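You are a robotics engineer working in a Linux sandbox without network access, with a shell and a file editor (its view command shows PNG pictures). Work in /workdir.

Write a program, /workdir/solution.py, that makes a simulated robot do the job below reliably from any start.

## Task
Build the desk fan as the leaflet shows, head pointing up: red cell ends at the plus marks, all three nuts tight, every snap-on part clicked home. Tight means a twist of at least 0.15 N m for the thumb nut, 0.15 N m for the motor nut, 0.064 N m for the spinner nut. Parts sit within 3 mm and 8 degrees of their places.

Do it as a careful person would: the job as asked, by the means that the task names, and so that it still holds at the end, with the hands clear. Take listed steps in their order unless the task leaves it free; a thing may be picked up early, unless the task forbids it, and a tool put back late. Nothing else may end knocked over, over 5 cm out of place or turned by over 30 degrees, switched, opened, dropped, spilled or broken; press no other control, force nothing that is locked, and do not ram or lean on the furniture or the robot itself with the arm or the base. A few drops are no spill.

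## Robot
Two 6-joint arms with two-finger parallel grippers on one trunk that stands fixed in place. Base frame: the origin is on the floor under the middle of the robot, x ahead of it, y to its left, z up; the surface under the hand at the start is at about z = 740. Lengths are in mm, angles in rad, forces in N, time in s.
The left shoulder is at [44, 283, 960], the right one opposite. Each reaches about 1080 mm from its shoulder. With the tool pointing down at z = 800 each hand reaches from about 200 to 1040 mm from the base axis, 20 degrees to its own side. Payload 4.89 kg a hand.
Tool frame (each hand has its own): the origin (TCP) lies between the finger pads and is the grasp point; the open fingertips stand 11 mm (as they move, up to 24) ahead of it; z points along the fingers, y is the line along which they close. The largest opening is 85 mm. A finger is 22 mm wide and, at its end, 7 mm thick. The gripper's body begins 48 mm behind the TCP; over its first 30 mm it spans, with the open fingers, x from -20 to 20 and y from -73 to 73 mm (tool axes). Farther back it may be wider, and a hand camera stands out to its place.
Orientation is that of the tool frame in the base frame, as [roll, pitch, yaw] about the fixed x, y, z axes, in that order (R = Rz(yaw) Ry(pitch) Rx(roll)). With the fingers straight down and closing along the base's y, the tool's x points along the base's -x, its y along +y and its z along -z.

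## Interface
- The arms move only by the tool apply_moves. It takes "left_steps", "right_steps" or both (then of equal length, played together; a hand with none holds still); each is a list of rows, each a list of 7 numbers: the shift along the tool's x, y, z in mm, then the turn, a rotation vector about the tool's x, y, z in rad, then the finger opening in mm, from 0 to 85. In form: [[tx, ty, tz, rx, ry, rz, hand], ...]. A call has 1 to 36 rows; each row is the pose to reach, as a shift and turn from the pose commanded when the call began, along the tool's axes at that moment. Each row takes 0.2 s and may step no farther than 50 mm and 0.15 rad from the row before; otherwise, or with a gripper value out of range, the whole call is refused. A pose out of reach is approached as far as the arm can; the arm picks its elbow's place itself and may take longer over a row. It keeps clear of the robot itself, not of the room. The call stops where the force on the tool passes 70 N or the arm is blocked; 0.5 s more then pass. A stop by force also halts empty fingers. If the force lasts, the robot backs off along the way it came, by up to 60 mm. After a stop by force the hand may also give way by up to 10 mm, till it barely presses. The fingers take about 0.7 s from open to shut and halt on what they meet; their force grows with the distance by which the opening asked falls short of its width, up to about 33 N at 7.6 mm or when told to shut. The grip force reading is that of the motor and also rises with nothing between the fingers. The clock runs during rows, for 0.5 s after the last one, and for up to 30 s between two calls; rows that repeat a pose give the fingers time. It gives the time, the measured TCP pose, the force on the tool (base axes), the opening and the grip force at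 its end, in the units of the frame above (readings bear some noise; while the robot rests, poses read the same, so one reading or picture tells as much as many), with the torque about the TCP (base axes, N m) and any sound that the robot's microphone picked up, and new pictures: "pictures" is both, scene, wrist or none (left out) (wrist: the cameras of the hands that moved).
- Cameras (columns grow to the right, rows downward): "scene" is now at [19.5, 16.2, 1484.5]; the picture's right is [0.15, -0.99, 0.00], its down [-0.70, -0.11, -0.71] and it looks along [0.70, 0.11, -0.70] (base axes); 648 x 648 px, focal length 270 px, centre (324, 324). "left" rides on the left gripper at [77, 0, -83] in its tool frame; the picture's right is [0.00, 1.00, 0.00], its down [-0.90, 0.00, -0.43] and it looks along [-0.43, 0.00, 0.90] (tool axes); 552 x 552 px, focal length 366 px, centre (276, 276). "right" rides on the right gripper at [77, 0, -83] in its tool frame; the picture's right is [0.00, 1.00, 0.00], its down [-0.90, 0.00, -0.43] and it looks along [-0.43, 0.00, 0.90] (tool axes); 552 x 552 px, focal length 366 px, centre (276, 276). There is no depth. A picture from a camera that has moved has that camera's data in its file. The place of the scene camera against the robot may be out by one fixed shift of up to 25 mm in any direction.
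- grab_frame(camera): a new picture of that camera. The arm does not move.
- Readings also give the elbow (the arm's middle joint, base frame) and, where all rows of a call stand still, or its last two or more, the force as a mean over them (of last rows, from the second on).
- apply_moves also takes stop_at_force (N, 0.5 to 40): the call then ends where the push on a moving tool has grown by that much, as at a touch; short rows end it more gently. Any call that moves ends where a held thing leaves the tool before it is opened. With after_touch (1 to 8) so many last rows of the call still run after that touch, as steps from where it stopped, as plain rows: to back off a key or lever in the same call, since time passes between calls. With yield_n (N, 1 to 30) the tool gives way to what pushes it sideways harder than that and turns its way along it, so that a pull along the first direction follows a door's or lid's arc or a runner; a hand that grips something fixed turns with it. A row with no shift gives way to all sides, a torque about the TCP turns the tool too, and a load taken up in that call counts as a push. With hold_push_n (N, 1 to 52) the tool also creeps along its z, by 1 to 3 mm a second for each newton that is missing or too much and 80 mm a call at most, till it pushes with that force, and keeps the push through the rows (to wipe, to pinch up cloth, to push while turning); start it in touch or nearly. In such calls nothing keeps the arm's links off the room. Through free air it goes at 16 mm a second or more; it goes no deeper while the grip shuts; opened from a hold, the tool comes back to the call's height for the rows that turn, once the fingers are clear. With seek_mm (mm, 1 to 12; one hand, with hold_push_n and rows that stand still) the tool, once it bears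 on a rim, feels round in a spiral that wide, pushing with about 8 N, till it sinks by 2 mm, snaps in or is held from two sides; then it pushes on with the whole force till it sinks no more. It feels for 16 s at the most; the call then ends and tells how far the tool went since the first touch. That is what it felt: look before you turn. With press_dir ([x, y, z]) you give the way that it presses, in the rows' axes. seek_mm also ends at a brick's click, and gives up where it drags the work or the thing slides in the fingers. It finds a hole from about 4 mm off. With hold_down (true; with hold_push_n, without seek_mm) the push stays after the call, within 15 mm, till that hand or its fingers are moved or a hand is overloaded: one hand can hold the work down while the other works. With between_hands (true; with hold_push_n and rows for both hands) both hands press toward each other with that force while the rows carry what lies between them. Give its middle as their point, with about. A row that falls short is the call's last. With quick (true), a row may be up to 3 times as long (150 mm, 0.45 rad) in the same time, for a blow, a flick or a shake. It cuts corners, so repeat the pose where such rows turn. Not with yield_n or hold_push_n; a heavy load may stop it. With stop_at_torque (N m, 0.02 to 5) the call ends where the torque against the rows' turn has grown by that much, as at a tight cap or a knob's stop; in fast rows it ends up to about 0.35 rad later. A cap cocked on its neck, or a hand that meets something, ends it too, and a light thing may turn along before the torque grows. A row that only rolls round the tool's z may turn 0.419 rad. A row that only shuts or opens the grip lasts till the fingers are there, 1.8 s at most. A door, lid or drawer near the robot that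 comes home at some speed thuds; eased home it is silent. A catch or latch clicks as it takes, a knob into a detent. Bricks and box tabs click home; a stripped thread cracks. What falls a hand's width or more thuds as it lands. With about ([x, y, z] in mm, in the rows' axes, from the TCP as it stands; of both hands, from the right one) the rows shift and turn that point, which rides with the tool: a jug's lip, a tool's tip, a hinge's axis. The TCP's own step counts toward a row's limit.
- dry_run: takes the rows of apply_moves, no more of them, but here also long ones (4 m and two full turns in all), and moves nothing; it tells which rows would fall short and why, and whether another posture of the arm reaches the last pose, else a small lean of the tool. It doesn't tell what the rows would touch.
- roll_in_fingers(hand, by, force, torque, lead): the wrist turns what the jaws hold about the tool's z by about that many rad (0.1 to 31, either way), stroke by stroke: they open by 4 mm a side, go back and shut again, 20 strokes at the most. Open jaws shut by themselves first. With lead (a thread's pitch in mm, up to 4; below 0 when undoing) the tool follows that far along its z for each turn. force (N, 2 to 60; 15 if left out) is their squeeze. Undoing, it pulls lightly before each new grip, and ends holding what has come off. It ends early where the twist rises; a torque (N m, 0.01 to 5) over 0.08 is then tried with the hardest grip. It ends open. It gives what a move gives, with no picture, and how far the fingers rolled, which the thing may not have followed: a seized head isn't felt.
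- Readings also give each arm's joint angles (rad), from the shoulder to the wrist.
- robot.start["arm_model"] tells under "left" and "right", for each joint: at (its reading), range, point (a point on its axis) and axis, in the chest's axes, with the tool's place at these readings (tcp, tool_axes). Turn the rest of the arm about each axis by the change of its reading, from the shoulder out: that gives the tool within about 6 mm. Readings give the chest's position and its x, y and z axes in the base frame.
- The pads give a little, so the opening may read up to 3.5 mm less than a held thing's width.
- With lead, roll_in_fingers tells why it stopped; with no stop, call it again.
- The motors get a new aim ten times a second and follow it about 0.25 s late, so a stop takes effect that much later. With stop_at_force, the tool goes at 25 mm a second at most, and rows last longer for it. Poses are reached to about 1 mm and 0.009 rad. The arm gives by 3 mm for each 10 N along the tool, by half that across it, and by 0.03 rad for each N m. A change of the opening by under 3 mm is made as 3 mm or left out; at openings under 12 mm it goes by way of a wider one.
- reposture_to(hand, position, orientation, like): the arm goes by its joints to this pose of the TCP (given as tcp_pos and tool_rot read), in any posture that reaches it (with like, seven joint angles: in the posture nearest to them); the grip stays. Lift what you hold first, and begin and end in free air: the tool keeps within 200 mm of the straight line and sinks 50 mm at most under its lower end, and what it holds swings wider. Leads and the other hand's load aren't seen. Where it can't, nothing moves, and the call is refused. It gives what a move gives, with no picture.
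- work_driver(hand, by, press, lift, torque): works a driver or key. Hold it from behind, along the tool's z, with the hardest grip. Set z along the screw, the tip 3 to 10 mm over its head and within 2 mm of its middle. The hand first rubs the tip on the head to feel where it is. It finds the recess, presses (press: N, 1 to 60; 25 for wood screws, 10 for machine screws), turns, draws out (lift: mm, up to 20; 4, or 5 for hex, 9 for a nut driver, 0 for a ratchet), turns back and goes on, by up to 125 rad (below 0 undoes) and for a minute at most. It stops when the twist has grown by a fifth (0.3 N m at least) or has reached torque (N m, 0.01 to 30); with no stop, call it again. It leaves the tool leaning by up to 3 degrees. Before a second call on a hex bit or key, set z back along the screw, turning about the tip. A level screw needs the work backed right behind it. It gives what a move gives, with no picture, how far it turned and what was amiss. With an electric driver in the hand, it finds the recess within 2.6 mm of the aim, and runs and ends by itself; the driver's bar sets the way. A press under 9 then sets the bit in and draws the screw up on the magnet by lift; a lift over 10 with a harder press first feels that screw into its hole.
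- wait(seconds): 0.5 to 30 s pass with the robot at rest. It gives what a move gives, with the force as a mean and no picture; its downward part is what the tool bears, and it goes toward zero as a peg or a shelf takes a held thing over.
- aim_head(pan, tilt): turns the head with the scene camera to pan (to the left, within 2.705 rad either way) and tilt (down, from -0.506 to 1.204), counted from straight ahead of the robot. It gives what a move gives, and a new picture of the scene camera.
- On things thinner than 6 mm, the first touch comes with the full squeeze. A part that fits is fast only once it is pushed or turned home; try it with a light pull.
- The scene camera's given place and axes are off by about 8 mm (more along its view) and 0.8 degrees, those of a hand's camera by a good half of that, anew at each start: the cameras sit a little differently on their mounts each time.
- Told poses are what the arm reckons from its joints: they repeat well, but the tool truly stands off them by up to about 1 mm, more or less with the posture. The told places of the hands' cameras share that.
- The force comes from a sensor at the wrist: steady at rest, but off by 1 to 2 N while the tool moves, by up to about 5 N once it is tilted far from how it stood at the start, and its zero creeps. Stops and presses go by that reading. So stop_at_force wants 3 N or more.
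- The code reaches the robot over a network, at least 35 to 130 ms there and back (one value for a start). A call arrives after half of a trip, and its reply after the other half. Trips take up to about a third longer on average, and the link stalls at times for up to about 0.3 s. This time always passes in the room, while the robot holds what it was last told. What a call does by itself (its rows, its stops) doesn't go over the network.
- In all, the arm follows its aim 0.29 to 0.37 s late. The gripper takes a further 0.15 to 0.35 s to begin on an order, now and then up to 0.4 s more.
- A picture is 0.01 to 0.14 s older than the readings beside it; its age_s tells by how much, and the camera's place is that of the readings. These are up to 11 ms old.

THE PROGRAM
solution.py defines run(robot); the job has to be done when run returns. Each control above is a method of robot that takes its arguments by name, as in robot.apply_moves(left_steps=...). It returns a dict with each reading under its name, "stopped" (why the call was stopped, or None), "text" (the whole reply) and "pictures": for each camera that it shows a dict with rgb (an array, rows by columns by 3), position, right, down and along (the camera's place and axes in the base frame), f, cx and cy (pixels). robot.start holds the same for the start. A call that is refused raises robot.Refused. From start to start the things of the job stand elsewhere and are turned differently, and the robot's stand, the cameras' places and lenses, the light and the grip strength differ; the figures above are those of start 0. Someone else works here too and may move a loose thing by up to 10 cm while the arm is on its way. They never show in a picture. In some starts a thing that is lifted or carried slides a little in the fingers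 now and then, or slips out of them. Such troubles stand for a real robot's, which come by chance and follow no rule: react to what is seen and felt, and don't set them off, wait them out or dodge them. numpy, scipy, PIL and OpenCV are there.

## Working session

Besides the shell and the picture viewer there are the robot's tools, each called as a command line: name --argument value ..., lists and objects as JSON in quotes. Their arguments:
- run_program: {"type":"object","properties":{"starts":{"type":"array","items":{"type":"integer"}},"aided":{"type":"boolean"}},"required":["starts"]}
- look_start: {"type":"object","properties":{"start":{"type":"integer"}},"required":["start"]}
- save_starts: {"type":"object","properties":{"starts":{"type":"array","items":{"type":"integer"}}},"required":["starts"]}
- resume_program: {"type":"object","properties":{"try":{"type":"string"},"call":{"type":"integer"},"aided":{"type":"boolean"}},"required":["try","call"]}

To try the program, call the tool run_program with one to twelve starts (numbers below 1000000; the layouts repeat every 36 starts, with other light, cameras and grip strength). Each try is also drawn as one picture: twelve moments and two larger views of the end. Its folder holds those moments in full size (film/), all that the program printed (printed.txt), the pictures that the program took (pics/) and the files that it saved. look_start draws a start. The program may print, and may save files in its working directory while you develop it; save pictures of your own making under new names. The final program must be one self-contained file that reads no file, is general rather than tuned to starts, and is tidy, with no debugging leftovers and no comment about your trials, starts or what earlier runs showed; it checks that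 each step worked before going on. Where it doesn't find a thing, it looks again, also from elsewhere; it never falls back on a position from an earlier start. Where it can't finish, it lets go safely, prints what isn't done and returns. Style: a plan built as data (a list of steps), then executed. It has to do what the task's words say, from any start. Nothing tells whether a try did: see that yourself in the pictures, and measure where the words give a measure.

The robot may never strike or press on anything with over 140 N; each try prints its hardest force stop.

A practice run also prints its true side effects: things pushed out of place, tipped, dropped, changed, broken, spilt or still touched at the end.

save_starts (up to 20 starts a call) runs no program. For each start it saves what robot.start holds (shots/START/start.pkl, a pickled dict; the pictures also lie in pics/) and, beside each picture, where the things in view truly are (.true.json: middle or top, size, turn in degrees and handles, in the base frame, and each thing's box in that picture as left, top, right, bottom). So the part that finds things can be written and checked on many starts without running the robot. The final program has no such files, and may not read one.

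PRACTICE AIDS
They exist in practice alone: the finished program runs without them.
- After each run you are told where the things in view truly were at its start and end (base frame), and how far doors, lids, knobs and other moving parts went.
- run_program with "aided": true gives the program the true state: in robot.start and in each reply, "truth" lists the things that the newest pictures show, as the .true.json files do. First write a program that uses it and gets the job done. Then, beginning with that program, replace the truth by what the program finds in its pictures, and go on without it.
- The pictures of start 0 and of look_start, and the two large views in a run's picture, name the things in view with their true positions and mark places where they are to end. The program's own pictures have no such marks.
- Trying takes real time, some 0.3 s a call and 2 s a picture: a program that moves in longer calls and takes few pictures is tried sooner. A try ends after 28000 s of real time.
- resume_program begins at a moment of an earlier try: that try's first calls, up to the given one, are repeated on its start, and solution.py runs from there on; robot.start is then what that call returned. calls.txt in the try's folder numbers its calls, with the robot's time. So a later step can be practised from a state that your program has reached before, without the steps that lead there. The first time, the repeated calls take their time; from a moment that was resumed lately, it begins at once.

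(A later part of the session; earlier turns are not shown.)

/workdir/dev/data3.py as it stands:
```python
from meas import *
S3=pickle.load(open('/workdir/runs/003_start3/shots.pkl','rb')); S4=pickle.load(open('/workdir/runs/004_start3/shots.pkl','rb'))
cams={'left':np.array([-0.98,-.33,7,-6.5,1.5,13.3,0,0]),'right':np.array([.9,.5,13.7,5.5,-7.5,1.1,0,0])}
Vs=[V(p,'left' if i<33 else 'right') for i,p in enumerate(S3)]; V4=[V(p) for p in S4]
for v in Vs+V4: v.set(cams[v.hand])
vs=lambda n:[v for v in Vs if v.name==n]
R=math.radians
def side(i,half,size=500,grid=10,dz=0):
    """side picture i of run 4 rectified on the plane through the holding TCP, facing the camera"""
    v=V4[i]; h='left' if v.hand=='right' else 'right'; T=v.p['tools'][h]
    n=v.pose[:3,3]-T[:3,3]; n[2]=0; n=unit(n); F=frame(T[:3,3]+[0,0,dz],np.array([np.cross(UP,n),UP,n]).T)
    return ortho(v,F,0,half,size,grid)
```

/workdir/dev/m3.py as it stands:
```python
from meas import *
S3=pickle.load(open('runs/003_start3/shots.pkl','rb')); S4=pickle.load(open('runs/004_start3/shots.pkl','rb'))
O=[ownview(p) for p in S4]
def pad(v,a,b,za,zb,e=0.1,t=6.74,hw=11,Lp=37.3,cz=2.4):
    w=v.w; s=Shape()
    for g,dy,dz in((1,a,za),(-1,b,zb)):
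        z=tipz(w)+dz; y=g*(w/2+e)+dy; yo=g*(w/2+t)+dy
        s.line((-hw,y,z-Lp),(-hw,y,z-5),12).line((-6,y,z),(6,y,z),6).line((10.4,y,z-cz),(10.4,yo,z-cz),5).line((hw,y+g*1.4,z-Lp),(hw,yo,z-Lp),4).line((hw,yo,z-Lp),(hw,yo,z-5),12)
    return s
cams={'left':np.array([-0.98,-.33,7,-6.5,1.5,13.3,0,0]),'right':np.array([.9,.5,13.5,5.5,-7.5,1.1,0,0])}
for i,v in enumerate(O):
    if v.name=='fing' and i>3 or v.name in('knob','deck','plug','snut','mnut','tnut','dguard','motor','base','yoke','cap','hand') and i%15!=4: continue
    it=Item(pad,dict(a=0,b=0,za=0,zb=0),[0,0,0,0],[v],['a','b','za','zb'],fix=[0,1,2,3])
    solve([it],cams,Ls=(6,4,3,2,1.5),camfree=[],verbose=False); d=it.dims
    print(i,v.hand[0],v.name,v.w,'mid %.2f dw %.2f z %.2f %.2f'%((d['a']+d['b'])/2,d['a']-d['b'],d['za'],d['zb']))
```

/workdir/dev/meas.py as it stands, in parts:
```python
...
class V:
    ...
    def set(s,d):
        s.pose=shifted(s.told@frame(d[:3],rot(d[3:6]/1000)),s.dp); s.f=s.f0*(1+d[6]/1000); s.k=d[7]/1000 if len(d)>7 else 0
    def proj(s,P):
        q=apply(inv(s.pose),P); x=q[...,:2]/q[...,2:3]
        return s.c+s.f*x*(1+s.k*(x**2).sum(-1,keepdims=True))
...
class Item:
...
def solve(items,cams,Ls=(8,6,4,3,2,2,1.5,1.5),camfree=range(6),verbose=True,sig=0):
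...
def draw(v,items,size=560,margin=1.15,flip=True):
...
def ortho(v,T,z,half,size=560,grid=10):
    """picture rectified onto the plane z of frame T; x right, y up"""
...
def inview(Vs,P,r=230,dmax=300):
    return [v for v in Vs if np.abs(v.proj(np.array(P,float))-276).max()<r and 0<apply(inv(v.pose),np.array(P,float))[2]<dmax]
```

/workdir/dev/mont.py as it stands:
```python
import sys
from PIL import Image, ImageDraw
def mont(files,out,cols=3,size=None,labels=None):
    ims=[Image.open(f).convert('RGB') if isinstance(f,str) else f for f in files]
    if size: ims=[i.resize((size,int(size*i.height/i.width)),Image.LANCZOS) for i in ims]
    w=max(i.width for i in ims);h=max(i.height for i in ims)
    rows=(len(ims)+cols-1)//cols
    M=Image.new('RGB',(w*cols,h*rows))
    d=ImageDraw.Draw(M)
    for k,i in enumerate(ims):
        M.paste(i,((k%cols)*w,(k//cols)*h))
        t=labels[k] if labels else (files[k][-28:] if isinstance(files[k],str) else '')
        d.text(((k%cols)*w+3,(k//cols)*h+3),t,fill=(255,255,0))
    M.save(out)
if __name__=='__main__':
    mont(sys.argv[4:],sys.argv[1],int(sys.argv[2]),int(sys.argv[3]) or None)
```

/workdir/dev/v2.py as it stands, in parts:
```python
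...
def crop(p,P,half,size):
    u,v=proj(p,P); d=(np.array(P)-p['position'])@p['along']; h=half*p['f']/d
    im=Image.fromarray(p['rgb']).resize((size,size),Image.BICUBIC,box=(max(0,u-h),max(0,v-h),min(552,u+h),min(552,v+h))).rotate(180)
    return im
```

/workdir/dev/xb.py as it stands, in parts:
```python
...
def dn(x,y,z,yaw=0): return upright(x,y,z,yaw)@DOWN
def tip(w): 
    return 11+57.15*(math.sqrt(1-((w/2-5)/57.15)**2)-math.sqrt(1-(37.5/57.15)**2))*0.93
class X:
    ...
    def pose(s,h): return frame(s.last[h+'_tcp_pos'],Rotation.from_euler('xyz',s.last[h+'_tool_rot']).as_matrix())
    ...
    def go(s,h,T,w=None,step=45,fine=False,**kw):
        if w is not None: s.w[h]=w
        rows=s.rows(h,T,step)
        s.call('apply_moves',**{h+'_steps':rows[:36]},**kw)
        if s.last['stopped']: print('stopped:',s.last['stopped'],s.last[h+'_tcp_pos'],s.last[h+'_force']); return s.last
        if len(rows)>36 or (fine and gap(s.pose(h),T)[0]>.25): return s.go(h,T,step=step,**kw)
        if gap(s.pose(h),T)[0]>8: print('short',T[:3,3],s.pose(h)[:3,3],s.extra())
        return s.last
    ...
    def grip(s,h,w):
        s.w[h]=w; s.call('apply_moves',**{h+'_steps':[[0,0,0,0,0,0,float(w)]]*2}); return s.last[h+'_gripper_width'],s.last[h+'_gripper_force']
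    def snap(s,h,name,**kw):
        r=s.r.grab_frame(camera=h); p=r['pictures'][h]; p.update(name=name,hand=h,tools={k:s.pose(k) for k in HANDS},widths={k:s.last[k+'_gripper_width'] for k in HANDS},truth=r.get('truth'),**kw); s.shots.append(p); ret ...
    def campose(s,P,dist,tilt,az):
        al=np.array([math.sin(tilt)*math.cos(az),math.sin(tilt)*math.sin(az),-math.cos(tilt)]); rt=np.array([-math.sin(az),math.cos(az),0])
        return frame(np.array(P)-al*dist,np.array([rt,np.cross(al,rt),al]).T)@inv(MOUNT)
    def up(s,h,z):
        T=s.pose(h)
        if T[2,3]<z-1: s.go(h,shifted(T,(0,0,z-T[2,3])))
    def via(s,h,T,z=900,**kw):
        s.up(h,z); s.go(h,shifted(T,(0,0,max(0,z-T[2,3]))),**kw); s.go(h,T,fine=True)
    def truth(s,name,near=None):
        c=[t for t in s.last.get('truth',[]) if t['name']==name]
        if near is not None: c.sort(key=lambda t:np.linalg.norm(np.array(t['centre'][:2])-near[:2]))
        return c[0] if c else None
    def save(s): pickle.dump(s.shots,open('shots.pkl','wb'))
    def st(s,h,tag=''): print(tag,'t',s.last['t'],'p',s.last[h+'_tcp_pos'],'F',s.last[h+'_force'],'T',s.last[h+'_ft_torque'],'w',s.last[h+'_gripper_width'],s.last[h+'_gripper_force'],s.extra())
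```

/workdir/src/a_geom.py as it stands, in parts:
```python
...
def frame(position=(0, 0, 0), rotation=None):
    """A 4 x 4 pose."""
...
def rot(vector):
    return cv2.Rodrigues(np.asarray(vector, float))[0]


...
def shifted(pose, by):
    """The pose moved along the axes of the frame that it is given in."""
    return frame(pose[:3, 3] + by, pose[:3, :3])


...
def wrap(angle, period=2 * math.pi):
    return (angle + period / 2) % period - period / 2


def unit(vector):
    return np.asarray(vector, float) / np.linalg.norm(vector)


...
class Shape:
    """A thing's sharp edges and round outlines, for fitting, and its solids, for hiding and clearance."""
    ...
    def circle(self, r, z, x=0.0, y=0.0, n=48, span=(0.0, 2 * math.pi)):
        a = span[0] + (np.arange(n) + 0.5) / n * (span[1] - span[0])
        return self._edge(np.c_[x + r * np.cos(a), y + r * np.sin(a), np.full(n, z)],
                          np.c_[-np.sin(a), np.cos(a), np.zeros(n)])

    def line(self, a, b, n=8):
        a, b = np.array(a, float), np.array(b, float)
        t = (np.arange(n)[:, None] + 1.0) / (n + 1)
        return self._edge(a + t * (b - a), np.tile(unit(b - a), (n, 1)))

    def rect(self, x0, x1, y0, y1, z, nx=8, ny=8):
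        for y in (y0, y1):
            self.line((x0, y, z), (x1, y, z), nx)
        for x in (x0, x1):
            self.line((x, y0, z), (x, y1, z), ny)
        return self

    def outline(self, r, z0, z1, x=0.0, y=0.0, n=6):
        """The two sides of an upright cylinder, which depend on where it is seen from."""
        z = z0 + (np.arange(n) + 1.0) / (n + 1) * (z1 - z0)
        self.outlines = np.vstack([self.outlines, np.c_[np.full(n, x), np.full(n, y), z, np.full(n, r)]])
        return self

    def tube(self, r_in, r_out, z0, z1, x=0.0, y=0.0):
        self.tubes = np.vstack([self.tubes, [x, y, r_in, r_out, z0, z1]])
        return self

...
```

View /workdir/view/a.png

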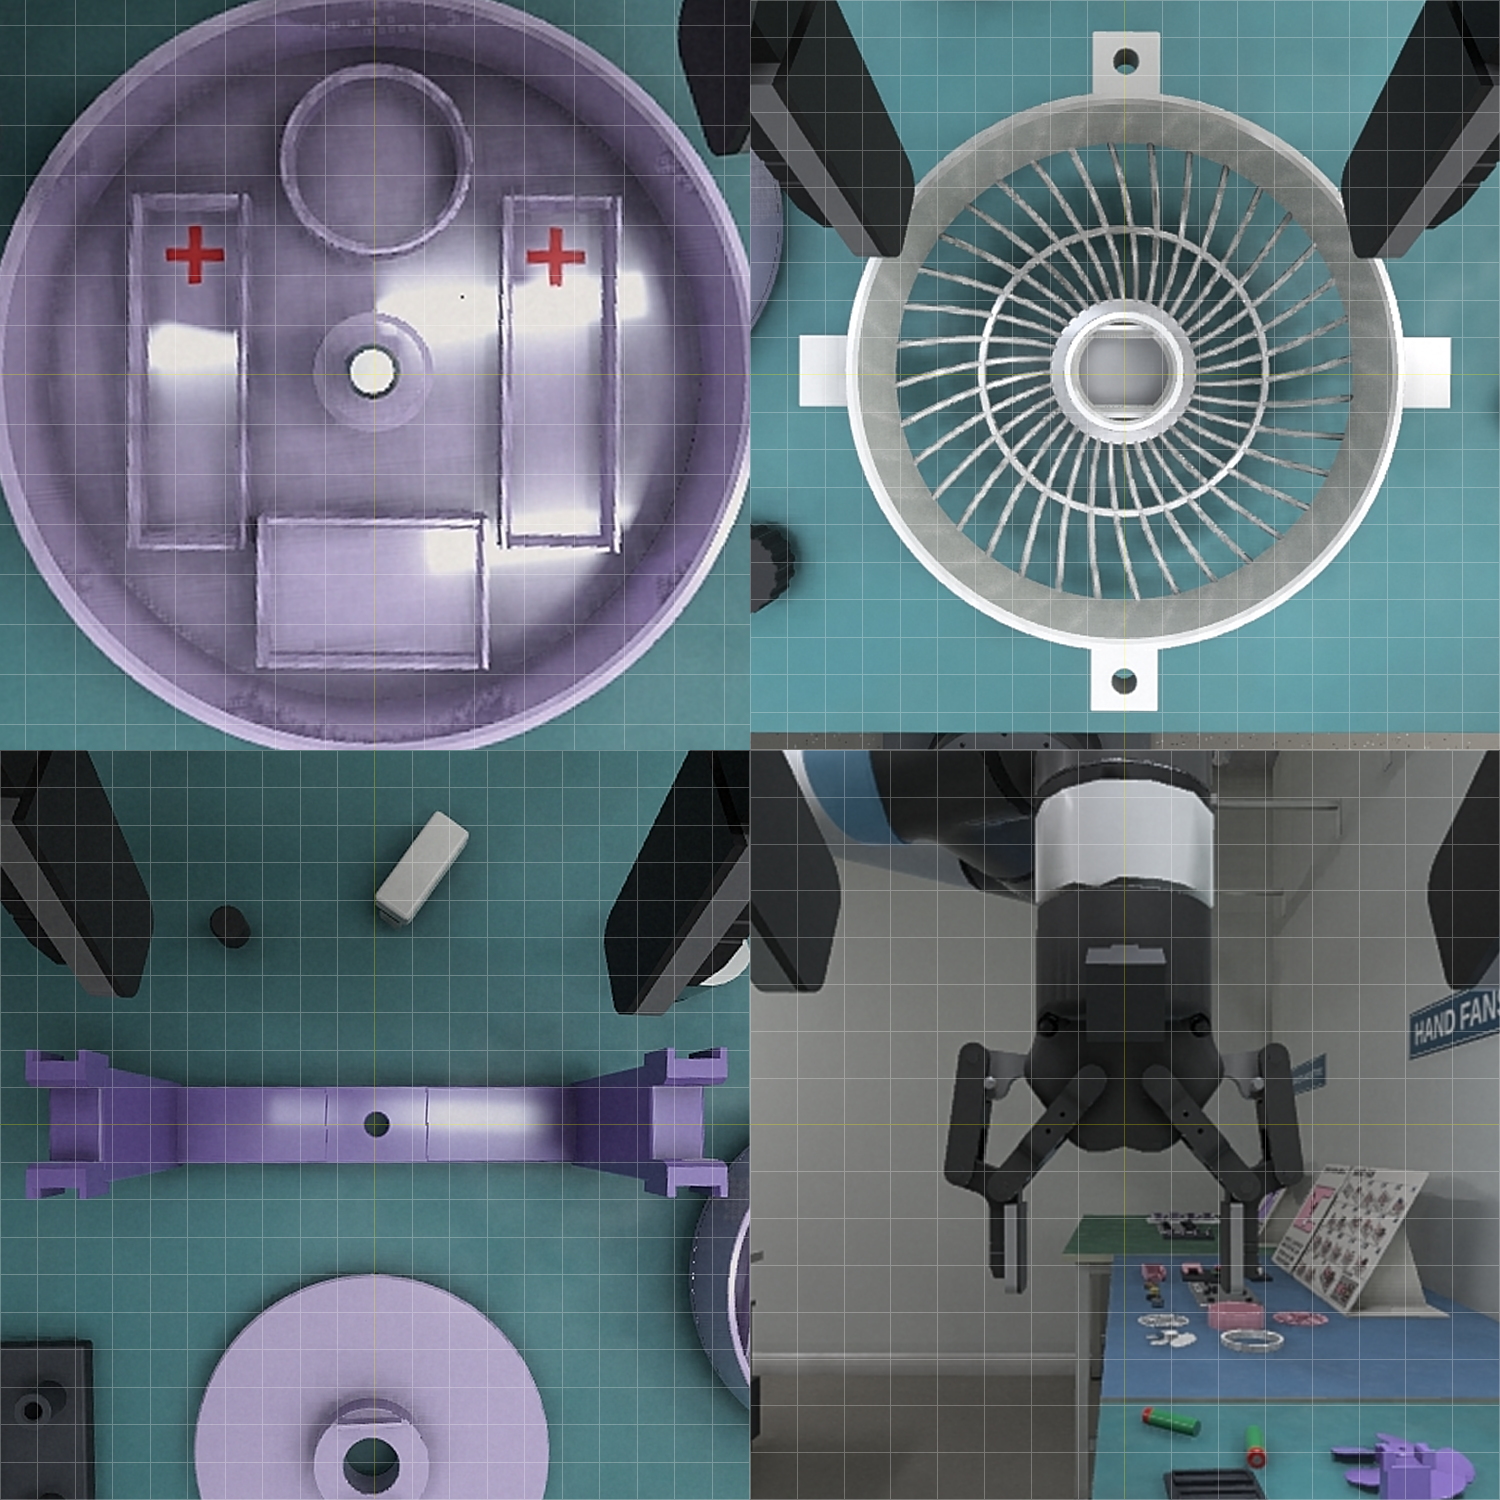

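```bash
cd /workdir; cat > dev/m4.py <<'E'
from data3 import *
def pin(r,h,h0,sr): return Shape().circle(r,h,n=24).circle(r,h0,n=24).outline(r,h0,h).tube(0,r,h0,h).outline(sr,0,h0).tube(0,sr,0,h0)
it=Item(pin,dict(r=6,h=22,h0=12,sr=3),[848.5,275,740,0],[Vs[6],Vs[7],Vs[8],Vs[16],Vs[17],Vs[19],Vs[20]],['r','h','h0','sr'],fix=[2,3])
solve([it],cams,Ls=(6,4,3,2,2,1.5),camfree=[],sig=.4)
E
python3 dev/m4.py
cat > solution.py <<'E'
import sys; sys.path.insert(0,'/workdir/dev')
from xb import *
def run(robot):
    b=X(robot)
    try: main(b)
    finally: b.save()
def main(b):
    P=np.array([560,60,1000.]); r=math.radians
    b.go('right',dn(500,-400,1050)); b.go('left',dn(600,300,1050))
    # leaflet panels
    for y,z in ((25,955),(275,895),(190,895),(50,790),(-50,790)):
        x=1016+(z-740)*0.58; h='left' if y>100 else 'right'
        b.via(h,b.campose([x,y,z],135,r(72) if z>800 else r(58),0),z=1000); b.snap(h,'leaf'); b.go(h,shifted(b.pose(h),(-80,0,60)))
        b.go(h,dn(550,400 if h=='left' else -400,1050))
    def show(h,name,x,y,zt,yaw,width,lift=0,tn=None,dyaw=None,extra=20):
        o='left' if h=='right' else 'right'; sg=1 if h=='left' else -1
        b.go(o,dn(500,-400*sg,1050))
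        T=dn(x,y,zt+tip(width),yaw)
        b.via(h,shifted(T,(0,0,60)),w=min(85,width+extra))
        if tn:
            b.snap(h,name+'_pre'); t=b.truth(tn,[x,y]); print(t)
            T=dn(*t['centre'][:2],zt+tip(width),wrap(r(t['yaw'])+dyaw,math.pi)); b.go(h,shifted(T,(0,0,60)))
        b.go(h,T,fine=True,stop_at_force=8); b.grip(h,0); b.st(h,name)
        b.up(h,950); b.snap(h,name+'_own')
        Q=dn(*P,0); b.go(h,Q,fine=True); C=P+[0,0,-tip(width)]
        b.go(o,b.campose(C+[0,0,lift/3],165+lift,math.pi/2,sg*math.pi/2),fine=True)
        for a in (math.pi/2,0.7,0):
            b.go(h,dn(*P,-sg*a),fine=True); b.snap(o,name)
        b.go(h,frame(C,rot((-sg*1.0,0,0)))@frame(-C)@dn(*P,-sg*1.0),fine=True); b.snap(o,name)
        b.go(h,frame(C,rot((sg*0.5,0,0)))@frame(-C)@dn(*P,-sg*0.3),fine=True); b.snap(o,name)
        b.go(h,Q); b.st(h)
        b.go(o,dn(500,-400*sg,1050))
        b.via(h,shifted(T,(0,0,10)),z=950); b.go(h,shifted(T,(0,0,-2)),stop_at_force=5); b.grip(h,min(85,width+extra)); b.up(h,900)
    show('right','cap',866,-229,748,r(-63),16,tn='pivot cap',dyaw=math.pi/2)
    show('left','pin',848.6,275.3,753,0,12)
    show('left','rotor',829,448,755,0,28,40,tn='large rotor',dyaw=math.pi/2,extra=12)
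    show('right','mguard',668,-173,752,0,38,70,tn='motor guard',dyaw=math.pi/2)
    show('left','yoke',777,219,741,r(-88),30,70,tn='fan yoke',dyaw=0)
    for az in (0.3,-0.4,-1.0):
        t=b.truth('speed board'); 
        b.via('left',b.campose(t['centre'],135,0.9,az)); b.snap('left','board')
    b.via('left',b.campose(t['centre'],150,0.45,-0.4)); b.snap('left','board'); print(t)
    for az in (0.6,-0.3,-1.2):
        b.via('left',b.campose([780,133,815],130,0.8,az),z=920); b.snap('left','fork')
    b.via('left',b.campose([780,133,815],130,0.0,0),z=920); b.snap('left','fork')
E
```

```text
pin x [849.796 276.487 740.      0.   ] n 266 inl 0.91 med 0.10 {'r': 6.47, 'h': 19.96, 'h0': 9.97, 'sr': 2.75}
```

run_program --starts '[3]' --aided true

```text
start 3: the program ran to its end; ended at 378 s after 258 calls; force stops 0; side effects: none; picture: runs/005_start3/film.png
truly, at the start (base frame, mm): round fan base middle [723.0, 22.0, 772.0], turned -96.0 degrees; steel ballast middle [585.0, 93.0, 750.0], turned -92.0 degrees; long cell middle [612.0, 552.0, 749.0], turned 144.0 degrees; long cell middle [693.0, 486.0, 749.0], turned -98.0 degrees; fan yoke middle [777.0, 219.0, 781.0], turned -88.0 degrees; motor guard middle [668.0, -173.0, 769.0], turned -90.0 degrees; large motor middle [846.0, 103.0, 774.0], turned 22.0 degrees; large rotor middle [829.0, 448.0, 751.0], turned -87.0 degrees; domed guard middle [853.0, -406.0, 759.0], turned -101.0 degrees; speed board middle [932.0, 25.0, 755.0], turned -66.0 degrees; base deck middle [648.0, 216.0, 750.0], turned -86.0 degrees; speed knob middle [941.0, 297.0, 747.0], turned -5.0 degrees; thumb nut middle [598.0, -38.0, 748.0], turned -137.0 degrees; pivot cap middle [876.0, 205.0, 748.0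], turned 56.0 degrees; pivot cap middle [866.0, -229.0, 748.0], turned -153.0 degrees; motor nut middle [834.0, -118.0, 749.0], turned -6.0 degrees
truly, at the end (base frame, mm): round fan base middle [723.0, 22.0, 772.0], turned -96.0 degrees; steel ballast middle [585.0, 93.0, 750.0], turned -92.0 degrees; long cell middle [612.0, 552.0, 749.0], turned 144.0 degrees; fan yoke middle [776.0, 219.0, 781.0], turned -88.0 degrees; motor guard middle [669.0, -174.0, 769.0], turned -90.0 degrees; large motor middle [846.0, 103.0, 774.0], turned 22.0 degrees; domed guard middle [853.0, -406.0, 759.0], turned -101.0 degrees; speed board middle [951.0, 75.0, 755.0], turned -71.0 degrees; base deck middle [648.0, 216.0, 750.0], turned -86.0 degrees; speed knob middle [941.0, 297.0, 747.0], turned -5.0 degrees; thumb nut middle [598.0, -38.0, 748.0], turned -137.0 degrees; pivot cap middle [876.0, 205.0, 748.0], turned 56.0 degrees; pivot cap middle [866.0, -229.0, 748.0], turned -153.0 degrees; motor nut middle [834.0, -118.0, 749.0], turned -6.0 degrees; spinner nut middle [655.0, -331.0, 748.0], turned 165.0 degrees; guard rivet middle [849.0, 275.0, 751.0], turned -47.0 degrees
ort by 23.0 mm and 0.0 rad)']
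{'name': 'pivot cap', 'centre': [866.0, -229.0, 748.0], 'size': [16.0, 41.0, 17.0], 'yaw': -153.0, 'tilt': 0, 'foot_top_z': [740.0, 757.0]}
cap t 69.4 p [865.2, -229.0, 771.6] F [0.2, 0.0, 0.4] T [0.03, 0.03, -0.01] w 15.8 32.0 []
 t 98.9 p [559.9, 59.9, 1001.1] F [0.3, 0.3, 0.1] T [-0.03, 0.05, -0.01] w 15.8 31.4 []
stopped: stopped in row 1 (right hand): the force on the tool changed by as much as was asked; the commanded pose now lies on the row's line, as far along as the tool got [866.0, -229.2, 771.6] [-0.1, 0.4, 0.9]
pin t 125.3 p [848.5, 275.4, 776.6] F [0.2, -0.2, 0.1] T [0.04, 0.03, 0.0] w 13.3 31.3 []
short [ 560.   60. 1000.] [557.1  55.2 992.3] []
 t 154.6 p [557.1, 55.2, 992.3] F [-4.0, 2.2, 8.7] T [-0.31, 0.01, -0.18] w 13.3 31.4 []
{'name': 'large rotor', 'centre': [829.0, 448.0, 751.0], 'size': [130.0, 128.0, 22.0], 'yaw': -87.0, 'tilt': 0, 'foot_top_z': [740.0, 762.0]}
rotor t 178.6 p [828.6, 447.5, 778.7] F [0.3, 0.2, 0.7] T [0.0, 0.03, -0.01] w 26.3 31.8 []
 t 208.4 p [557.6, 57.4, 993.0] F [-0.4, -0.3, -0.3] T [0.06, -0.07, 0.01] w 26.3 31.6 []
stopped: stopped in row 1 (left hand): the force on the tool changed by as much as was asked; the commanded pose now lies on the row's line, as far along as the tool got [828.4, 447.6, 778.8] [0.2, 0.2, 1.0]
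{'name': 'motor guard', 'centre': [668.0, -173.0, 769.0], 'size': [186.0, 182.0, 58.0], 'yaw': -90.0, 'tilt': 0, 'foot_top_z': [740.0, 798.0]}
mguard t 236.1 p [667.9, -172.8, 774.0] F [-0.7, 1.0, 0.2] T [-0.1, -0.09, 0.0] w 38.5 32.3 []
 t 264.9 p [559.7, 60.3, 1000.1] F [-0.1, 0.5, -1.3] T [-0.06, -0.02, 0.0] w 38.9 31.2 []
{'name': 'fan yoke', 'centre': [777.0, 219.0, 781.0], 'size': [188.0, 40.0, 82.0], 'yaw': -88.0, 'tilt': 0, 'foot_top_z': [740.0, 822.0]}
yoke t 291.3 p [776.7, 218.9, 763.8] F [-0.3, 0.1, 0.2] T [0.11, 0.0, 0.04] w 29.9 31.6 []
 t 321.3 p [559.7, 60.4, 1001.1] F [0.1, -0.3, -1.1] T [0.04, 0.0, -0.01] w 29.9 31.4 []
short [962.36  70.2  807.6 ] [953.5  74.3 884.1] ['left hand out of reach, approached as far as the arm can: row 1 (row 1: joint 3 at its end (1 is at the shoulder); short by 23.0 mm and 0.087 rad)']
{'name': 'speed board', 'centre': [951.0, 75.0, 755.0], 'size': [40.0, 24.0, 31.0], 'yaw': -71.0, 'tilt': 0, 'foot_top_z': [740.0, 771.0]}
short [953.5  74.3 920. ] [951.9  74.  897.6] ['left hand out of reach, approached as far as the arm can: row 1 (row 1: joint 3 at its end (1 is at the shoulder); short by 23.0 mm and 0.0 rad)']
```

```bash
cd /workdir
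python3 - <<'E'
import sys; sys.path.insert(0,'dev')
from meas import *
S=pickle.load(open('runs/005_start3/shots.pkl','rb'))
print([(i,p['name']) for i,p in enumerate(S)])
def c(i,h,size=400,cy=276,cx=276): return Image.fromarray(S[i]['rgb']).crop((cx-h,cy-h,cx+h,cy+h)).rotate(180).resize((size,size),Image.BICUBIC)
mont([c(i,130,520) for i in range(5)]+[c(len(S)-8,70,520)],'view/a.png',3)
E
```

```text
[(0, 'leaf'), (1, 'leaf'), (2, 'leaf'), (3, 'leaf'), (4, 'leaf'), (5, 'cap_pre'), (6, 'cap_own'), (7, 'cap'), (8, 'cap'), (9, 'cap'), (10, 'cap'), (11, 'cap'), (12, 'pin_own'), (13, 'pin'), (14, 'pin'), (15, 'pin'), (16, 'pin'), (17, 'pin'), (18, 'rotor_pre'), (19, 'rotor_own'), (20, 'rotor'), (21, 'rotor'), (22, 'rotor'), (23, 'rotor'), (24, 'rotor'), (25, 'mguard_pre'), (26, 'mguard_own'), (27, 'mguard'), (28, 'mguard'), (29, 'mguard'), (30, 'mguard'), (31, 'mguard'), (32, 'yoke_pre'), (33, 'yoke_own'), (34, 'yoke'), (35, 'yoke'), (36, 'yoke'), (37, 'yoke'), (38, 'yoke'), (39, 'board'), (40, 'board'), (41, 'board'), (42, 'board'), (43, 'fork'), (44, 'fork'), (45, 'fork'), (46, 'fork')]
```

View /workdir/view/a.png

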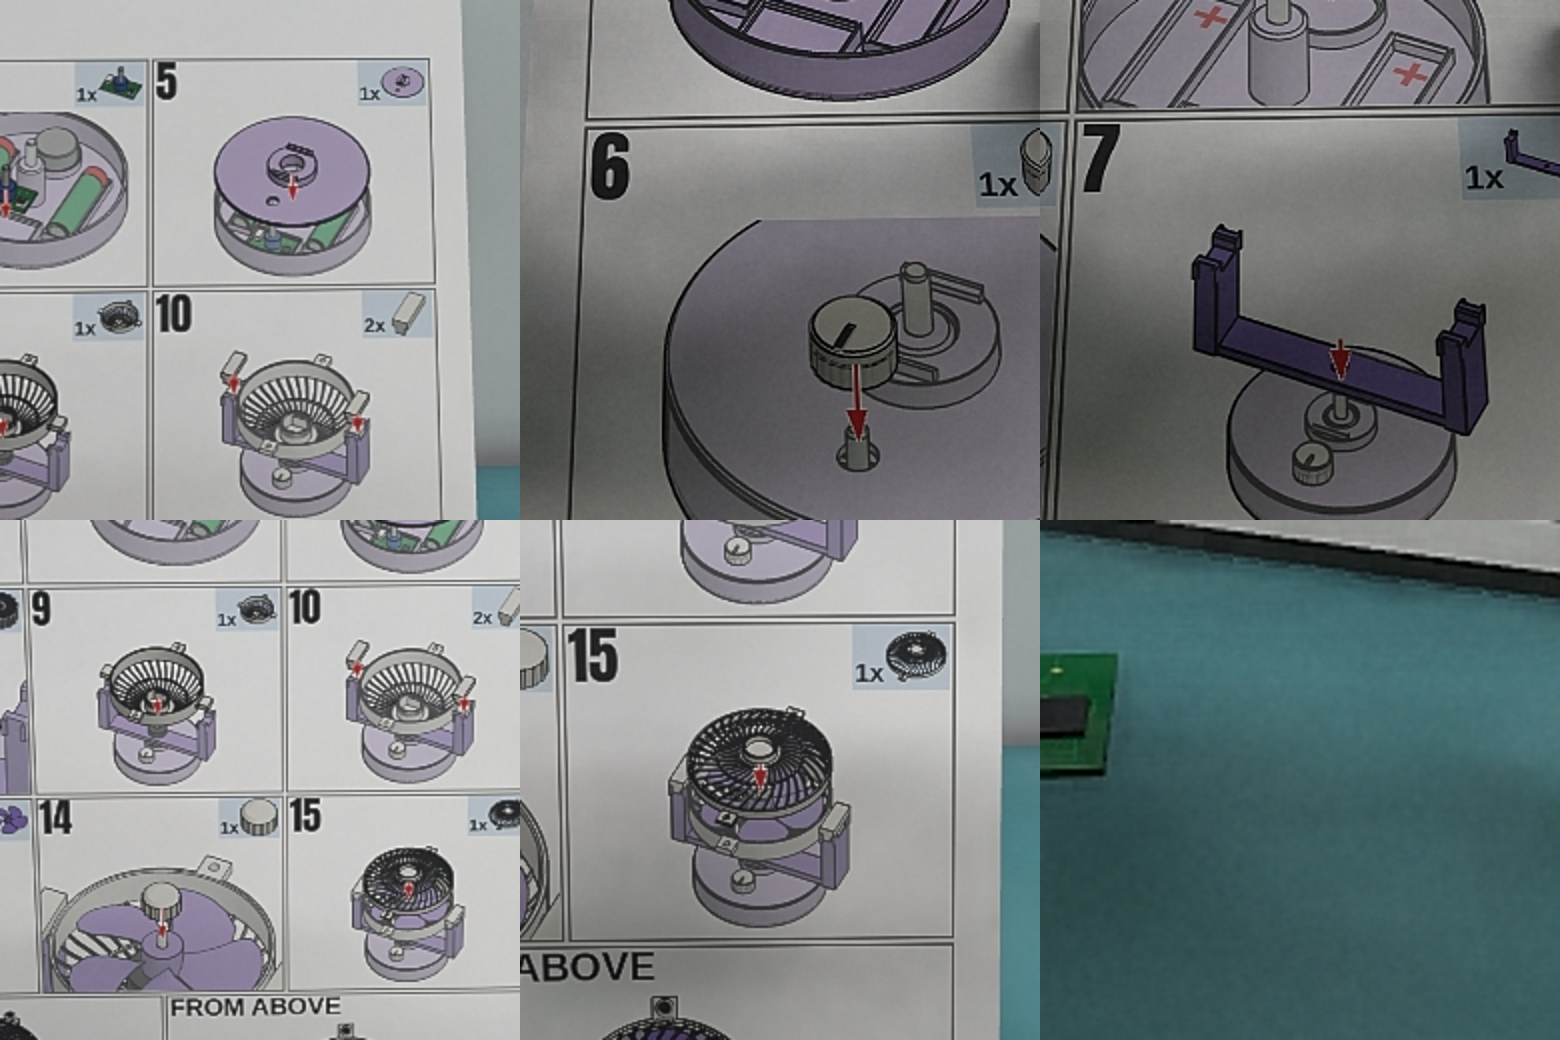

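```bash
cd /workdir; cat >> dev/data3.py <<'E'
S5=pickle.load(open('/workdir/runs/005_start3/shots.pkl','rb')); V5=[V(p) for p in S5]
for v in V5: v.set(cams[v.hand])
def side5(i,half,size=500,grid=10,dz=0,V=None):
    v=(V or V5)[i]; h='left' if v.hand=='right' else 'right'; T=v.p['tools'][h]
    n=v.pose[:3,3]-T[:3,3]; n[2]=0; n=unit(n); F=frame(T[:3,3]+[0,0,dz],np.array([np.cross(UP,n),UP,n]).T)
    return ortho(v,F,0,half,size,grid)
E
cat > dev/m4.py <<'E'
from data3 import *
def c(i,h,size=400,cy=276,cx=276): return Image.fromarray(S5[i]['rgb']).crop((cx-h,cy-h,cx+h,cy+h)).rotate(180).resize((size,size),Image.BICUBIC)
def at(i,P,h): 
    u,v=V5[i].proj(np.array(P,float)); return c(i,h,400,int(v),int(u))
mont([side5(9,30,400,5,-25),c(10,70),side5(13,20,400,5,-25),c(23,130),side5(20,70,400,10,-25),side5(27,100,400,10,0),side5(29,100,400,10,0),side5(36,100,400,10,20),c(43,90),c(44,90),c(45,90),c(46,70),at(40,[951,75,750],70),at(41,[951,75,750],70),at(42,[951,75,750],70),c(0,40,400,275,395)],'view/a.png',4)
E
python3 dev/m4.py
```

```text
(no output)
```

View /workdir/view/a.png

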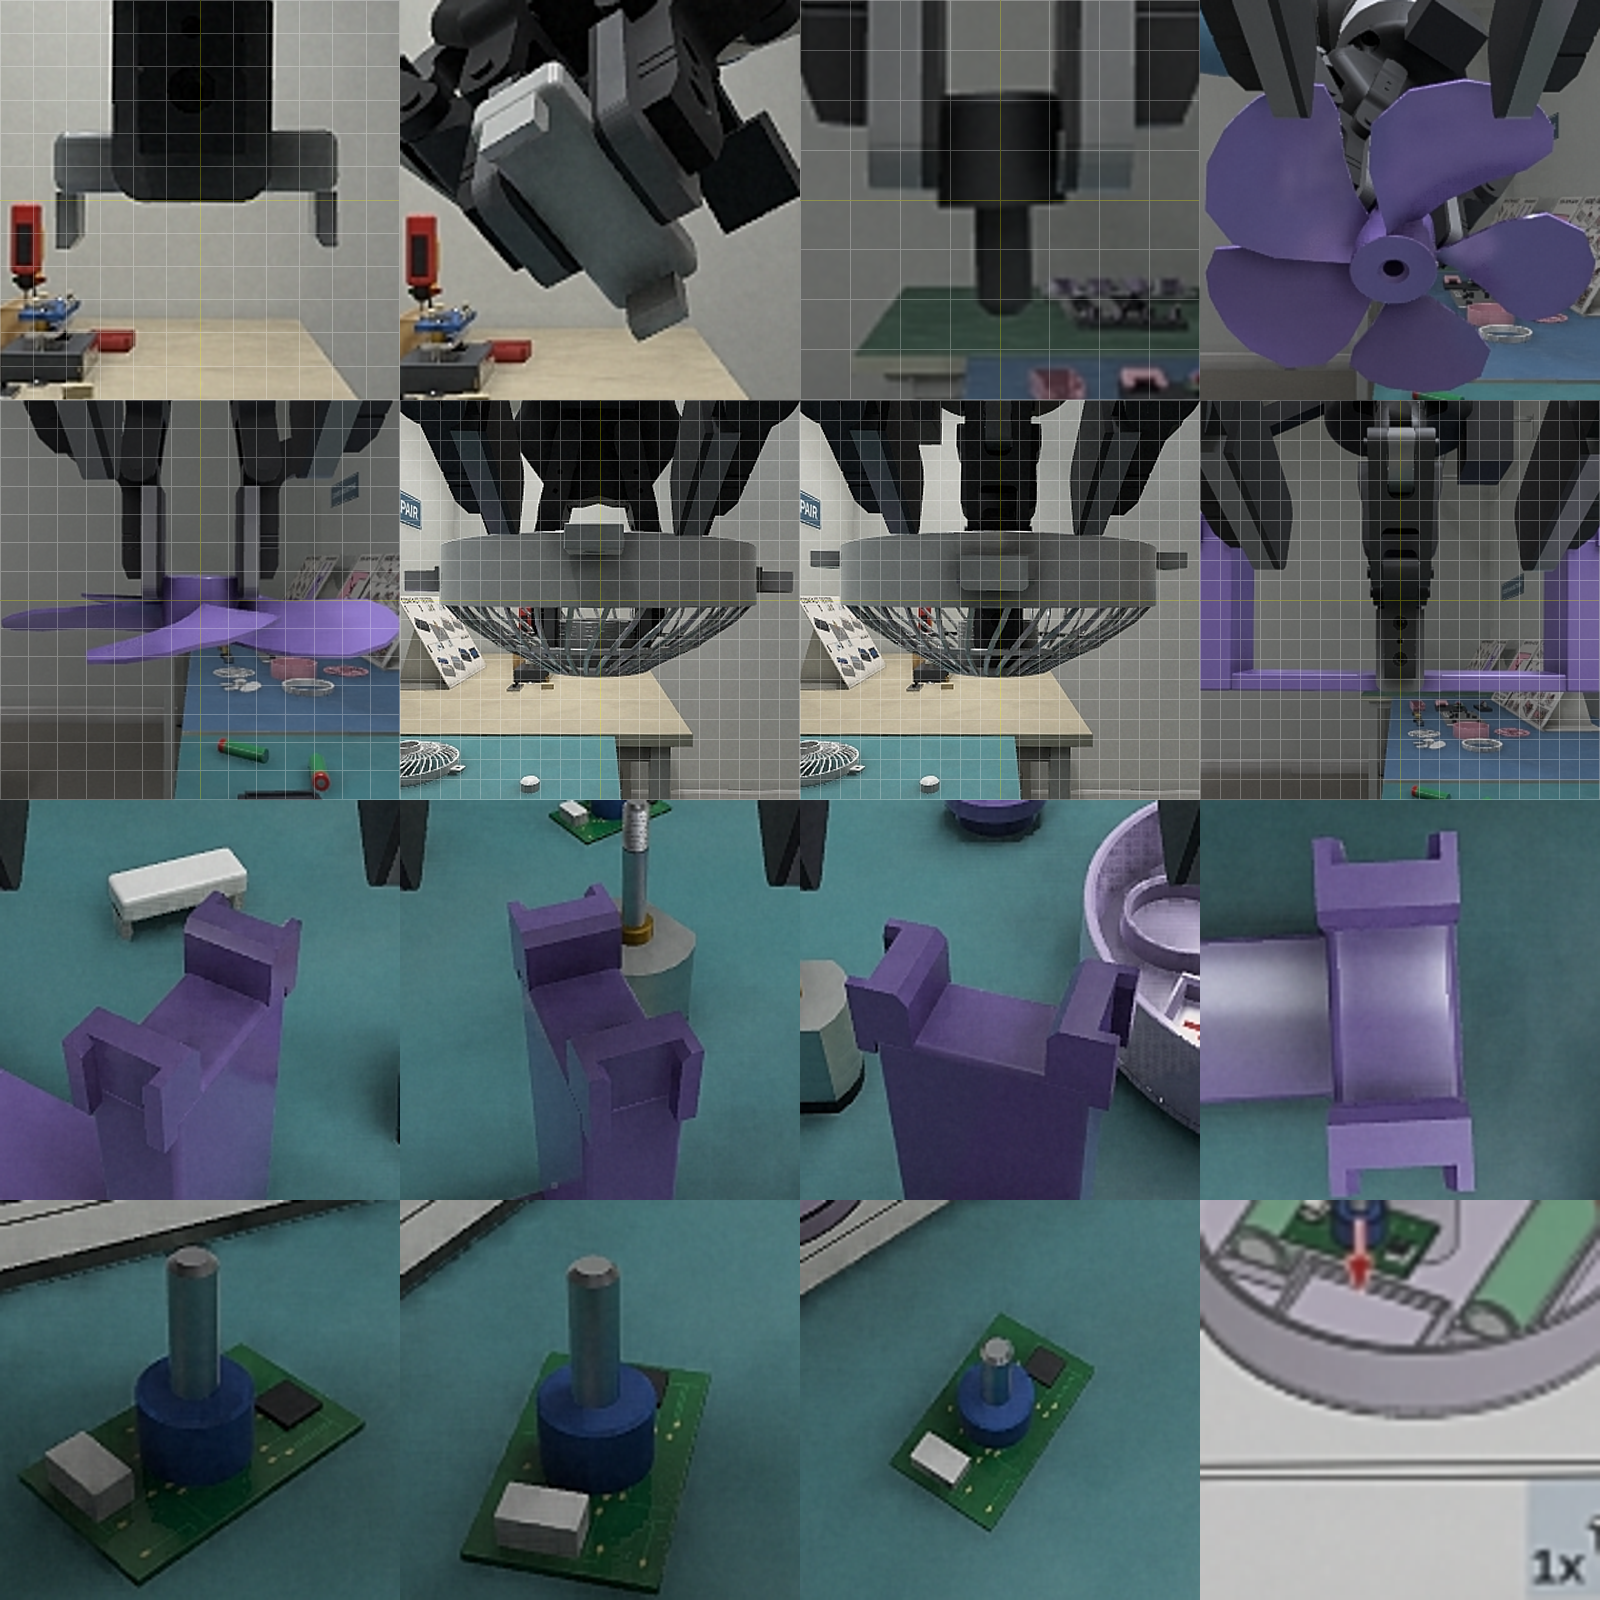

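```bash
cd /workdir; cat > dev/m5.py <<'E'
from data3 import *
W=Vs+[v for v in V4+V5 if v.name.endswith('_pre') or v.name in('fork','board')]
def base(ro,h,ri,sr,pr,ph,bx,bw,bl,bh,ry,rr,rh,ky,kw,kl,kh,fz,py,st):
    s=Shape().circle(ro,h,n=90).circle(ri,h,n=90).circle(70,1.5,n=60).tube(67.5,70,0,h).tube(0,70,0,2).tube(0,pr,0,ph).tube(0,4,0,65).outline(pr,8,ph).outline(sr,ph,62).circle(pr,ph,n=24).circle(3,st,n=12)
    for g in(1,-1):
        s.rect(g*bx-bw,g*bx+bw,-bl,bl,bh,5,14)
        for e in(1,-1): s.line((g*bx+e*1.1,py+1,fz),(g*bx+e*1.1,py+6,fz),3).line((g*bx+e*1.1,py-1,fz),(g*bx+e*1.1,py-6,fz),3).line((g*bx+1,py+e*1.1,fz),(g*bx+6,py+e*1.1,fz),3).line((g*bx-1,py+e*1.1,fz),(g*bx-6,py+e*1.1,fz),3)
    return s.circle(rr,rh,0,ry).rect(-kw,kw,ky-kl,ky+kl,kh)
def deck(r,h,hr,hh,ky,kr,br,ry,rl,rt):
    s=Shape().circle(r,h,n=90).tube(0,r,0,h).tube(hr,br,0,hh).circle(hr,hh).circle(kr,h,0,ky,n=24).circle(br,hh)
    for g in(1,-1): s.rect(-rl,rl,g*ry,g*(ry+2),rt,6,1).box(-rl,rl,g*ry,g*(ry+2),hh,rt)
    return s
def yoke(bw,bt,hr,x0,x1,aw,fz,fy,top,ty,gy,sw):
    s=Shape().box(-94,94,-bw,bw,0,bt).circle(hr,bt,n=20)
    for g in(1,-1):
        s.line((-x0,g*bw,bt),(x0,g*bw,bt),24).box(g*x0,g*x1,-aw,aw,0,fz)
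        for e in(1,-1):
            s.box(g*x0,g*x1,e*fy,e*aw,fz,top).line((g*x0,e*aw,8),(g*x0,e*aw,fz-4),10).line((g*x1,e*aw,0),(g*x1,e*aw,fz-4),10)
            s.line((g*x0,e*ty,top),(g*x1,e*ty,top),5).line((g*x0,e*ty,top),(g*x0,e*gy,top),3).line((g*x1,e*ty,top),(g*x1,e*gy,top),3).line((g*(x0+3),e*sw,top),(g*(x1-3),e*sw,top),4).line((g*x0,e*fy,fz),(g*x1,e*fy,fz),4)
        s.line((g*x1,-fy,fz),(g*x1,fy,fz),6).line((g*x0,-fy,fz),(g*x0,fy,fz),6)
    return s
def mguard(ro,h,ri,h0,hy,hr,lw,ll,tw,tl,tz,so,sh,si,fr,fz,mr,mz,fy,lz):
    s=Shape().circle(ro,h,n=90).circle(ri,h0,n=60).tube(ri,ro,h0,h).circle(so,sh,n=32).circle(si,sh,n=32).tube(si,so,0,sh).tube(0,fr,0,fz).circle(fr,fz,n=32)
    for g in(1,-1):
        s.circle(hr,lz,0,g*hy,16).line((-lw,g*ll,lz),(lw,g*ll,lz),6).box(-lw,lw,g*74,g*ll,lz-8,lz).line((g*tl,-tw,tz),(g*tl,tw,tz),6).box(g*74,g*tl,-tw,tw,tz-10,tz)
        for e in(1,-1): s.line((e*lw,g*75,lz),(e*lw,g*ll,lz),6).line((g*78,e*tw,tz),(g*tl,e*tw,tz),5)
    return s
def dguard(ro,h,h0,hy,hr,lw,ll,lz,so,sh,si,fr,fz,sf):
    s=Shape().circle(ro,h,n=90).circle(ro,h0,n=90).tube(72,ro,h0,h).circle(so,sh,n=32).circle(si,sh,n=32).tube(si,so,fz,sh).tube(0,fr,fz-3,fz).circle(fr,fz,n=32).circle(si,sf,n=32)
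    for g in(1,-1):
        s.circle(hr,lz,0,g*hy,16).line((-lw,g*ll,lz),(lw,g*ll,lz),6).box(-lw,lw,g*74,g*ll,lz-3,lz)
        for e in(1,-1): s.line((e*lw,g*75,lz),(e*lw,g*ll,lz),6)
    return s
def motor(r,f,h,br,bh,sr,top,cz):
    a=math.asin(f/r); x=r*math.cos(a); s=Shape().box(-x,x,-f,f,0,h).tube(0,f,0,h).box(-r+.5,r-.5,-4,4,0,h).tube(0,br,h,bh).tube(0,sr,h,68).circle(br,bh,n=16).outline(sr,bh,65,n=10).circle(2.2,top,n=10)
    for z in(h,cz):
        s.circle(r,z,n=10,span=(-a,a)).circle(r,z,n=10,span=(math.pi-a,math.pi+a))
        for g in(1,-1): s.line((-x,g*f,z),(x,g*f,z))
    return s
def board(l,w,h,pr,ph,sr,top,cx,cy,cl,cw,ch,px,py):
    return Shape().rect(-l,l,-w,w,h).box(-l,l,-w,w,0,h).circle(pr,ph,px,py,24).outline(pr,h,ph,px,py,4).tube(0,pr,h,ph,px,py).outline(sr,ph+4,top-1,px,py).tube(0,sr,h,top,px,py).circle(2.2,top,px,py,10).rect(cx-cl,cx+cl,cy-cw,cy+cw,ch,3,4).box(cx-cl,cx+cl,cy-cw,cy+cw,h,ch)
def rotor(r,h,hr): return Shape().circle(r,h,n=32).circle(hr,h,n=16).tube(hr,r,0,h)
its=[Item(base,dict(ro=70,h=29,ri=68.5,sr=3.9,pr=9.7,ph=47,bx=37,bw=11.5,bl=35,bh=10,ry=43,rr=19,rh=10,ky=-43,kw=23,kl=15,kh=9,fz=4.5,py=24.5,st=65),[723.2,22.2,740,-96.2],inview(W,[723,22,760],200,260),fix=[2]),
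Item(deck,dict(r=69.3,h=6.3,hr=10.7,hh=15.2,ky=-43,kr=5.35,br=21.5,ry=16,rl=12,rt=20),[648.2,216,740,-86],inview(W,[648,216,750],200,260),fix=[2]),
Item(yoke,dict(bw=15,bt=8,hr=4.7,x0=78,x1=94,aw=17,fz=71,fy=10.5,top=82,ty=12,gy=20,sw=17),[777,219,740,-88],[v for v in W if v.name in('yoke','fork','yoke_pre')]+inview(Vs,[777,219,780],150,300),fix=[2]),
Item(mguard,dict(ro=74.5,h=58,ri=72,h0=29,hy=83,hr=3.3,lw=9,ll=91,tw=10,tl=93,tz=47,so=19.5,sh=26,si=16.5,fr=25,fz=3,mr=40,mz=10,fy=12,lz=58),[668,-173,740,-90.3],inview(W,[668,-173,770],160,260),fix=[2]),
Item(dguard,dict(ro=74.5,h=15,h0=4,hy=83,hr=3.3,lw=9,ll=91,lz=8,so=18.3,sh=38,si=15.6,fr=22,fz=29,sf=29),[853,-406,740,-101],inview(W,[853,-406,760],160,300),fix=[2]),
Item(motor,dict(r=16,f=12,h=30,br=4.5,bh=33,sr=3,top=68,cz=4),[846,103,740,22],inview(W,[846,103,775],220,240),fix=[2]),
Item(board,dict(l=20,w=12,h=1.6,pr=7,ph=11,sr=3,top=31,cx=-14,cy=3,cl=2.5,cw=4.5,ch=6,px=0,py=0),[951,75,740,-71],V5[39:43],fix=[2]),
Item(rotor,dict(r=13,h=22,hr=3.4),[829,448,740,0],inview(W,[829,448,760],220,240),fix=[2,3]),
]
for it in its: it.views=list({id(v):v for v in it.views}.values())
print([len(i.views) for i in its])
solve(its,cams,Ls=(4,3),camfree=[],sig=.4,verbose=False)
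for it in its: it.free=list(it.dims)
solve(its,cams,Ls=(5,4,3,3,2,2,1.5),camfree=[],sig=.4)
mont([draw(its[i].views[k],its[i],540,1.05) for i,k in ((0,1),(1,1),(2,-4),(3,1),(4,1),(6,1))],'view/a.png',3)
E
time python3 dev/m5.py
```

```text
[7, 6, 9, 4, 4, 14, 4, 6]
base x [723.395  22.183 740.    -96.398] n 2510 inl 0.84 med 0.19 {'ro': 70.05, 'h': 28.87, 'ri': 68.13, 'sr': 3.96, 'pr': 9.63, 'ph': 46.38, 'bx': 37.08, 'bw': 11.7, 'bl': 35.27, 'bh': 11.95, 'ry': 42.11, 'rr': 18.85, 'rh': 12.8, 'ky': -42.86, 'kw': 23.32, 'kl': 15.48, 'kh': 9.43, 'fz': 5.24, 'py': 23.96, 'st': 63.68}
deck x [647.971 216.053 740.    -85.811] n 1222 inl 0.82 med 0.25 {'r': 69.56, 'h': 6.34, 'hr': 10.67, 'hh': 15.37, 'ky': -42.88, 'kr': 5.37, 'br': 21.87, 'ry': 16.51, 'rl': 11.98, 'rt': 20.33}
yoke x [776.938 218.971 740.    -87.795] n 1383 inl 0.80 med 0.25 {'bw': 14.79, 'bt': 6.67, 'hr': 4.79, 'x0': 78.12, 'x1': 94.03, 'aw': 16.51, 'fz': 70.18, 'fy': 10.52, 'top': 81.02, 'ty': 11.99, 'gy': 19.98, 'sw': 17.07}
mguard x [ 668.906 -172.897  740.     -90.191] n 1212 inl 0.90 med 0.15 {'ro': 75.16, 'h': 57.29, 'ri': 72.18, 'h0': 31.7, 'hy': 83.23, 'hr': 3.44, 'lw': 8.97, 'll': 91.17, 'tw': 10.12, 'tl': 93.31, 'tz': 47.51, 'so': 19.86, 'sh': 23.44, 'si': 17.75, 'fr': 27.05, 'fz': 2.36, 'mr': 40.0, 'mz': 10.0, 'fy': 12.0, 'lz': 57.29}
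dguard x [ 853.552 -405.532  740.    -100.94 ] n 1036 inl 0.88 med 0.17 {'ro': 75.13, 'h': 15.02, 'h0': 3.42, 'hy': 83.14, 'hr': 3.38, 'lw': 8.95, 'll': 91.1, 'lz': 7.11, 'so': 18.43, 'sh': 36.55, 'si': 15.38, 'fr': 22.05, 'fz': 28.39, 'sf': 28.66}
motor x [846.89  102.962 740.     22.421] n 749 inl 0.88 med 0.15 {'r': 16.01, 'f': 12.08, 'h': 28.97, 'br': 5.01, 'bh': 32.88, 'sr': 2.98, 'top': 67.04, 'cz': 3.93}
board x [951.273  75.135 740.    -70.917] n 347 inl 0.90 med 0.15 {'l': 20.34, 'w': 12.08, 'h': 0.47, 'pr': 7.49, 'ph': 10.59, 'sr': 2.94, 'top': 30.33, 'cx': -14.86, 'cy': 2.93, 'cl': 3.0, 'cw': 5.02, 'ch': 5.76, 'px': 0.14, 'py': -0.02}
rotor x [826.388 448.418 740.      0.   ] n 218 inl 0.90 med 0.17 {'r': 13.96, 'h': 20.83, 'hr': 3.47}
real	0m5.131s
user	0m6.562s
sys	0m0.670s
```

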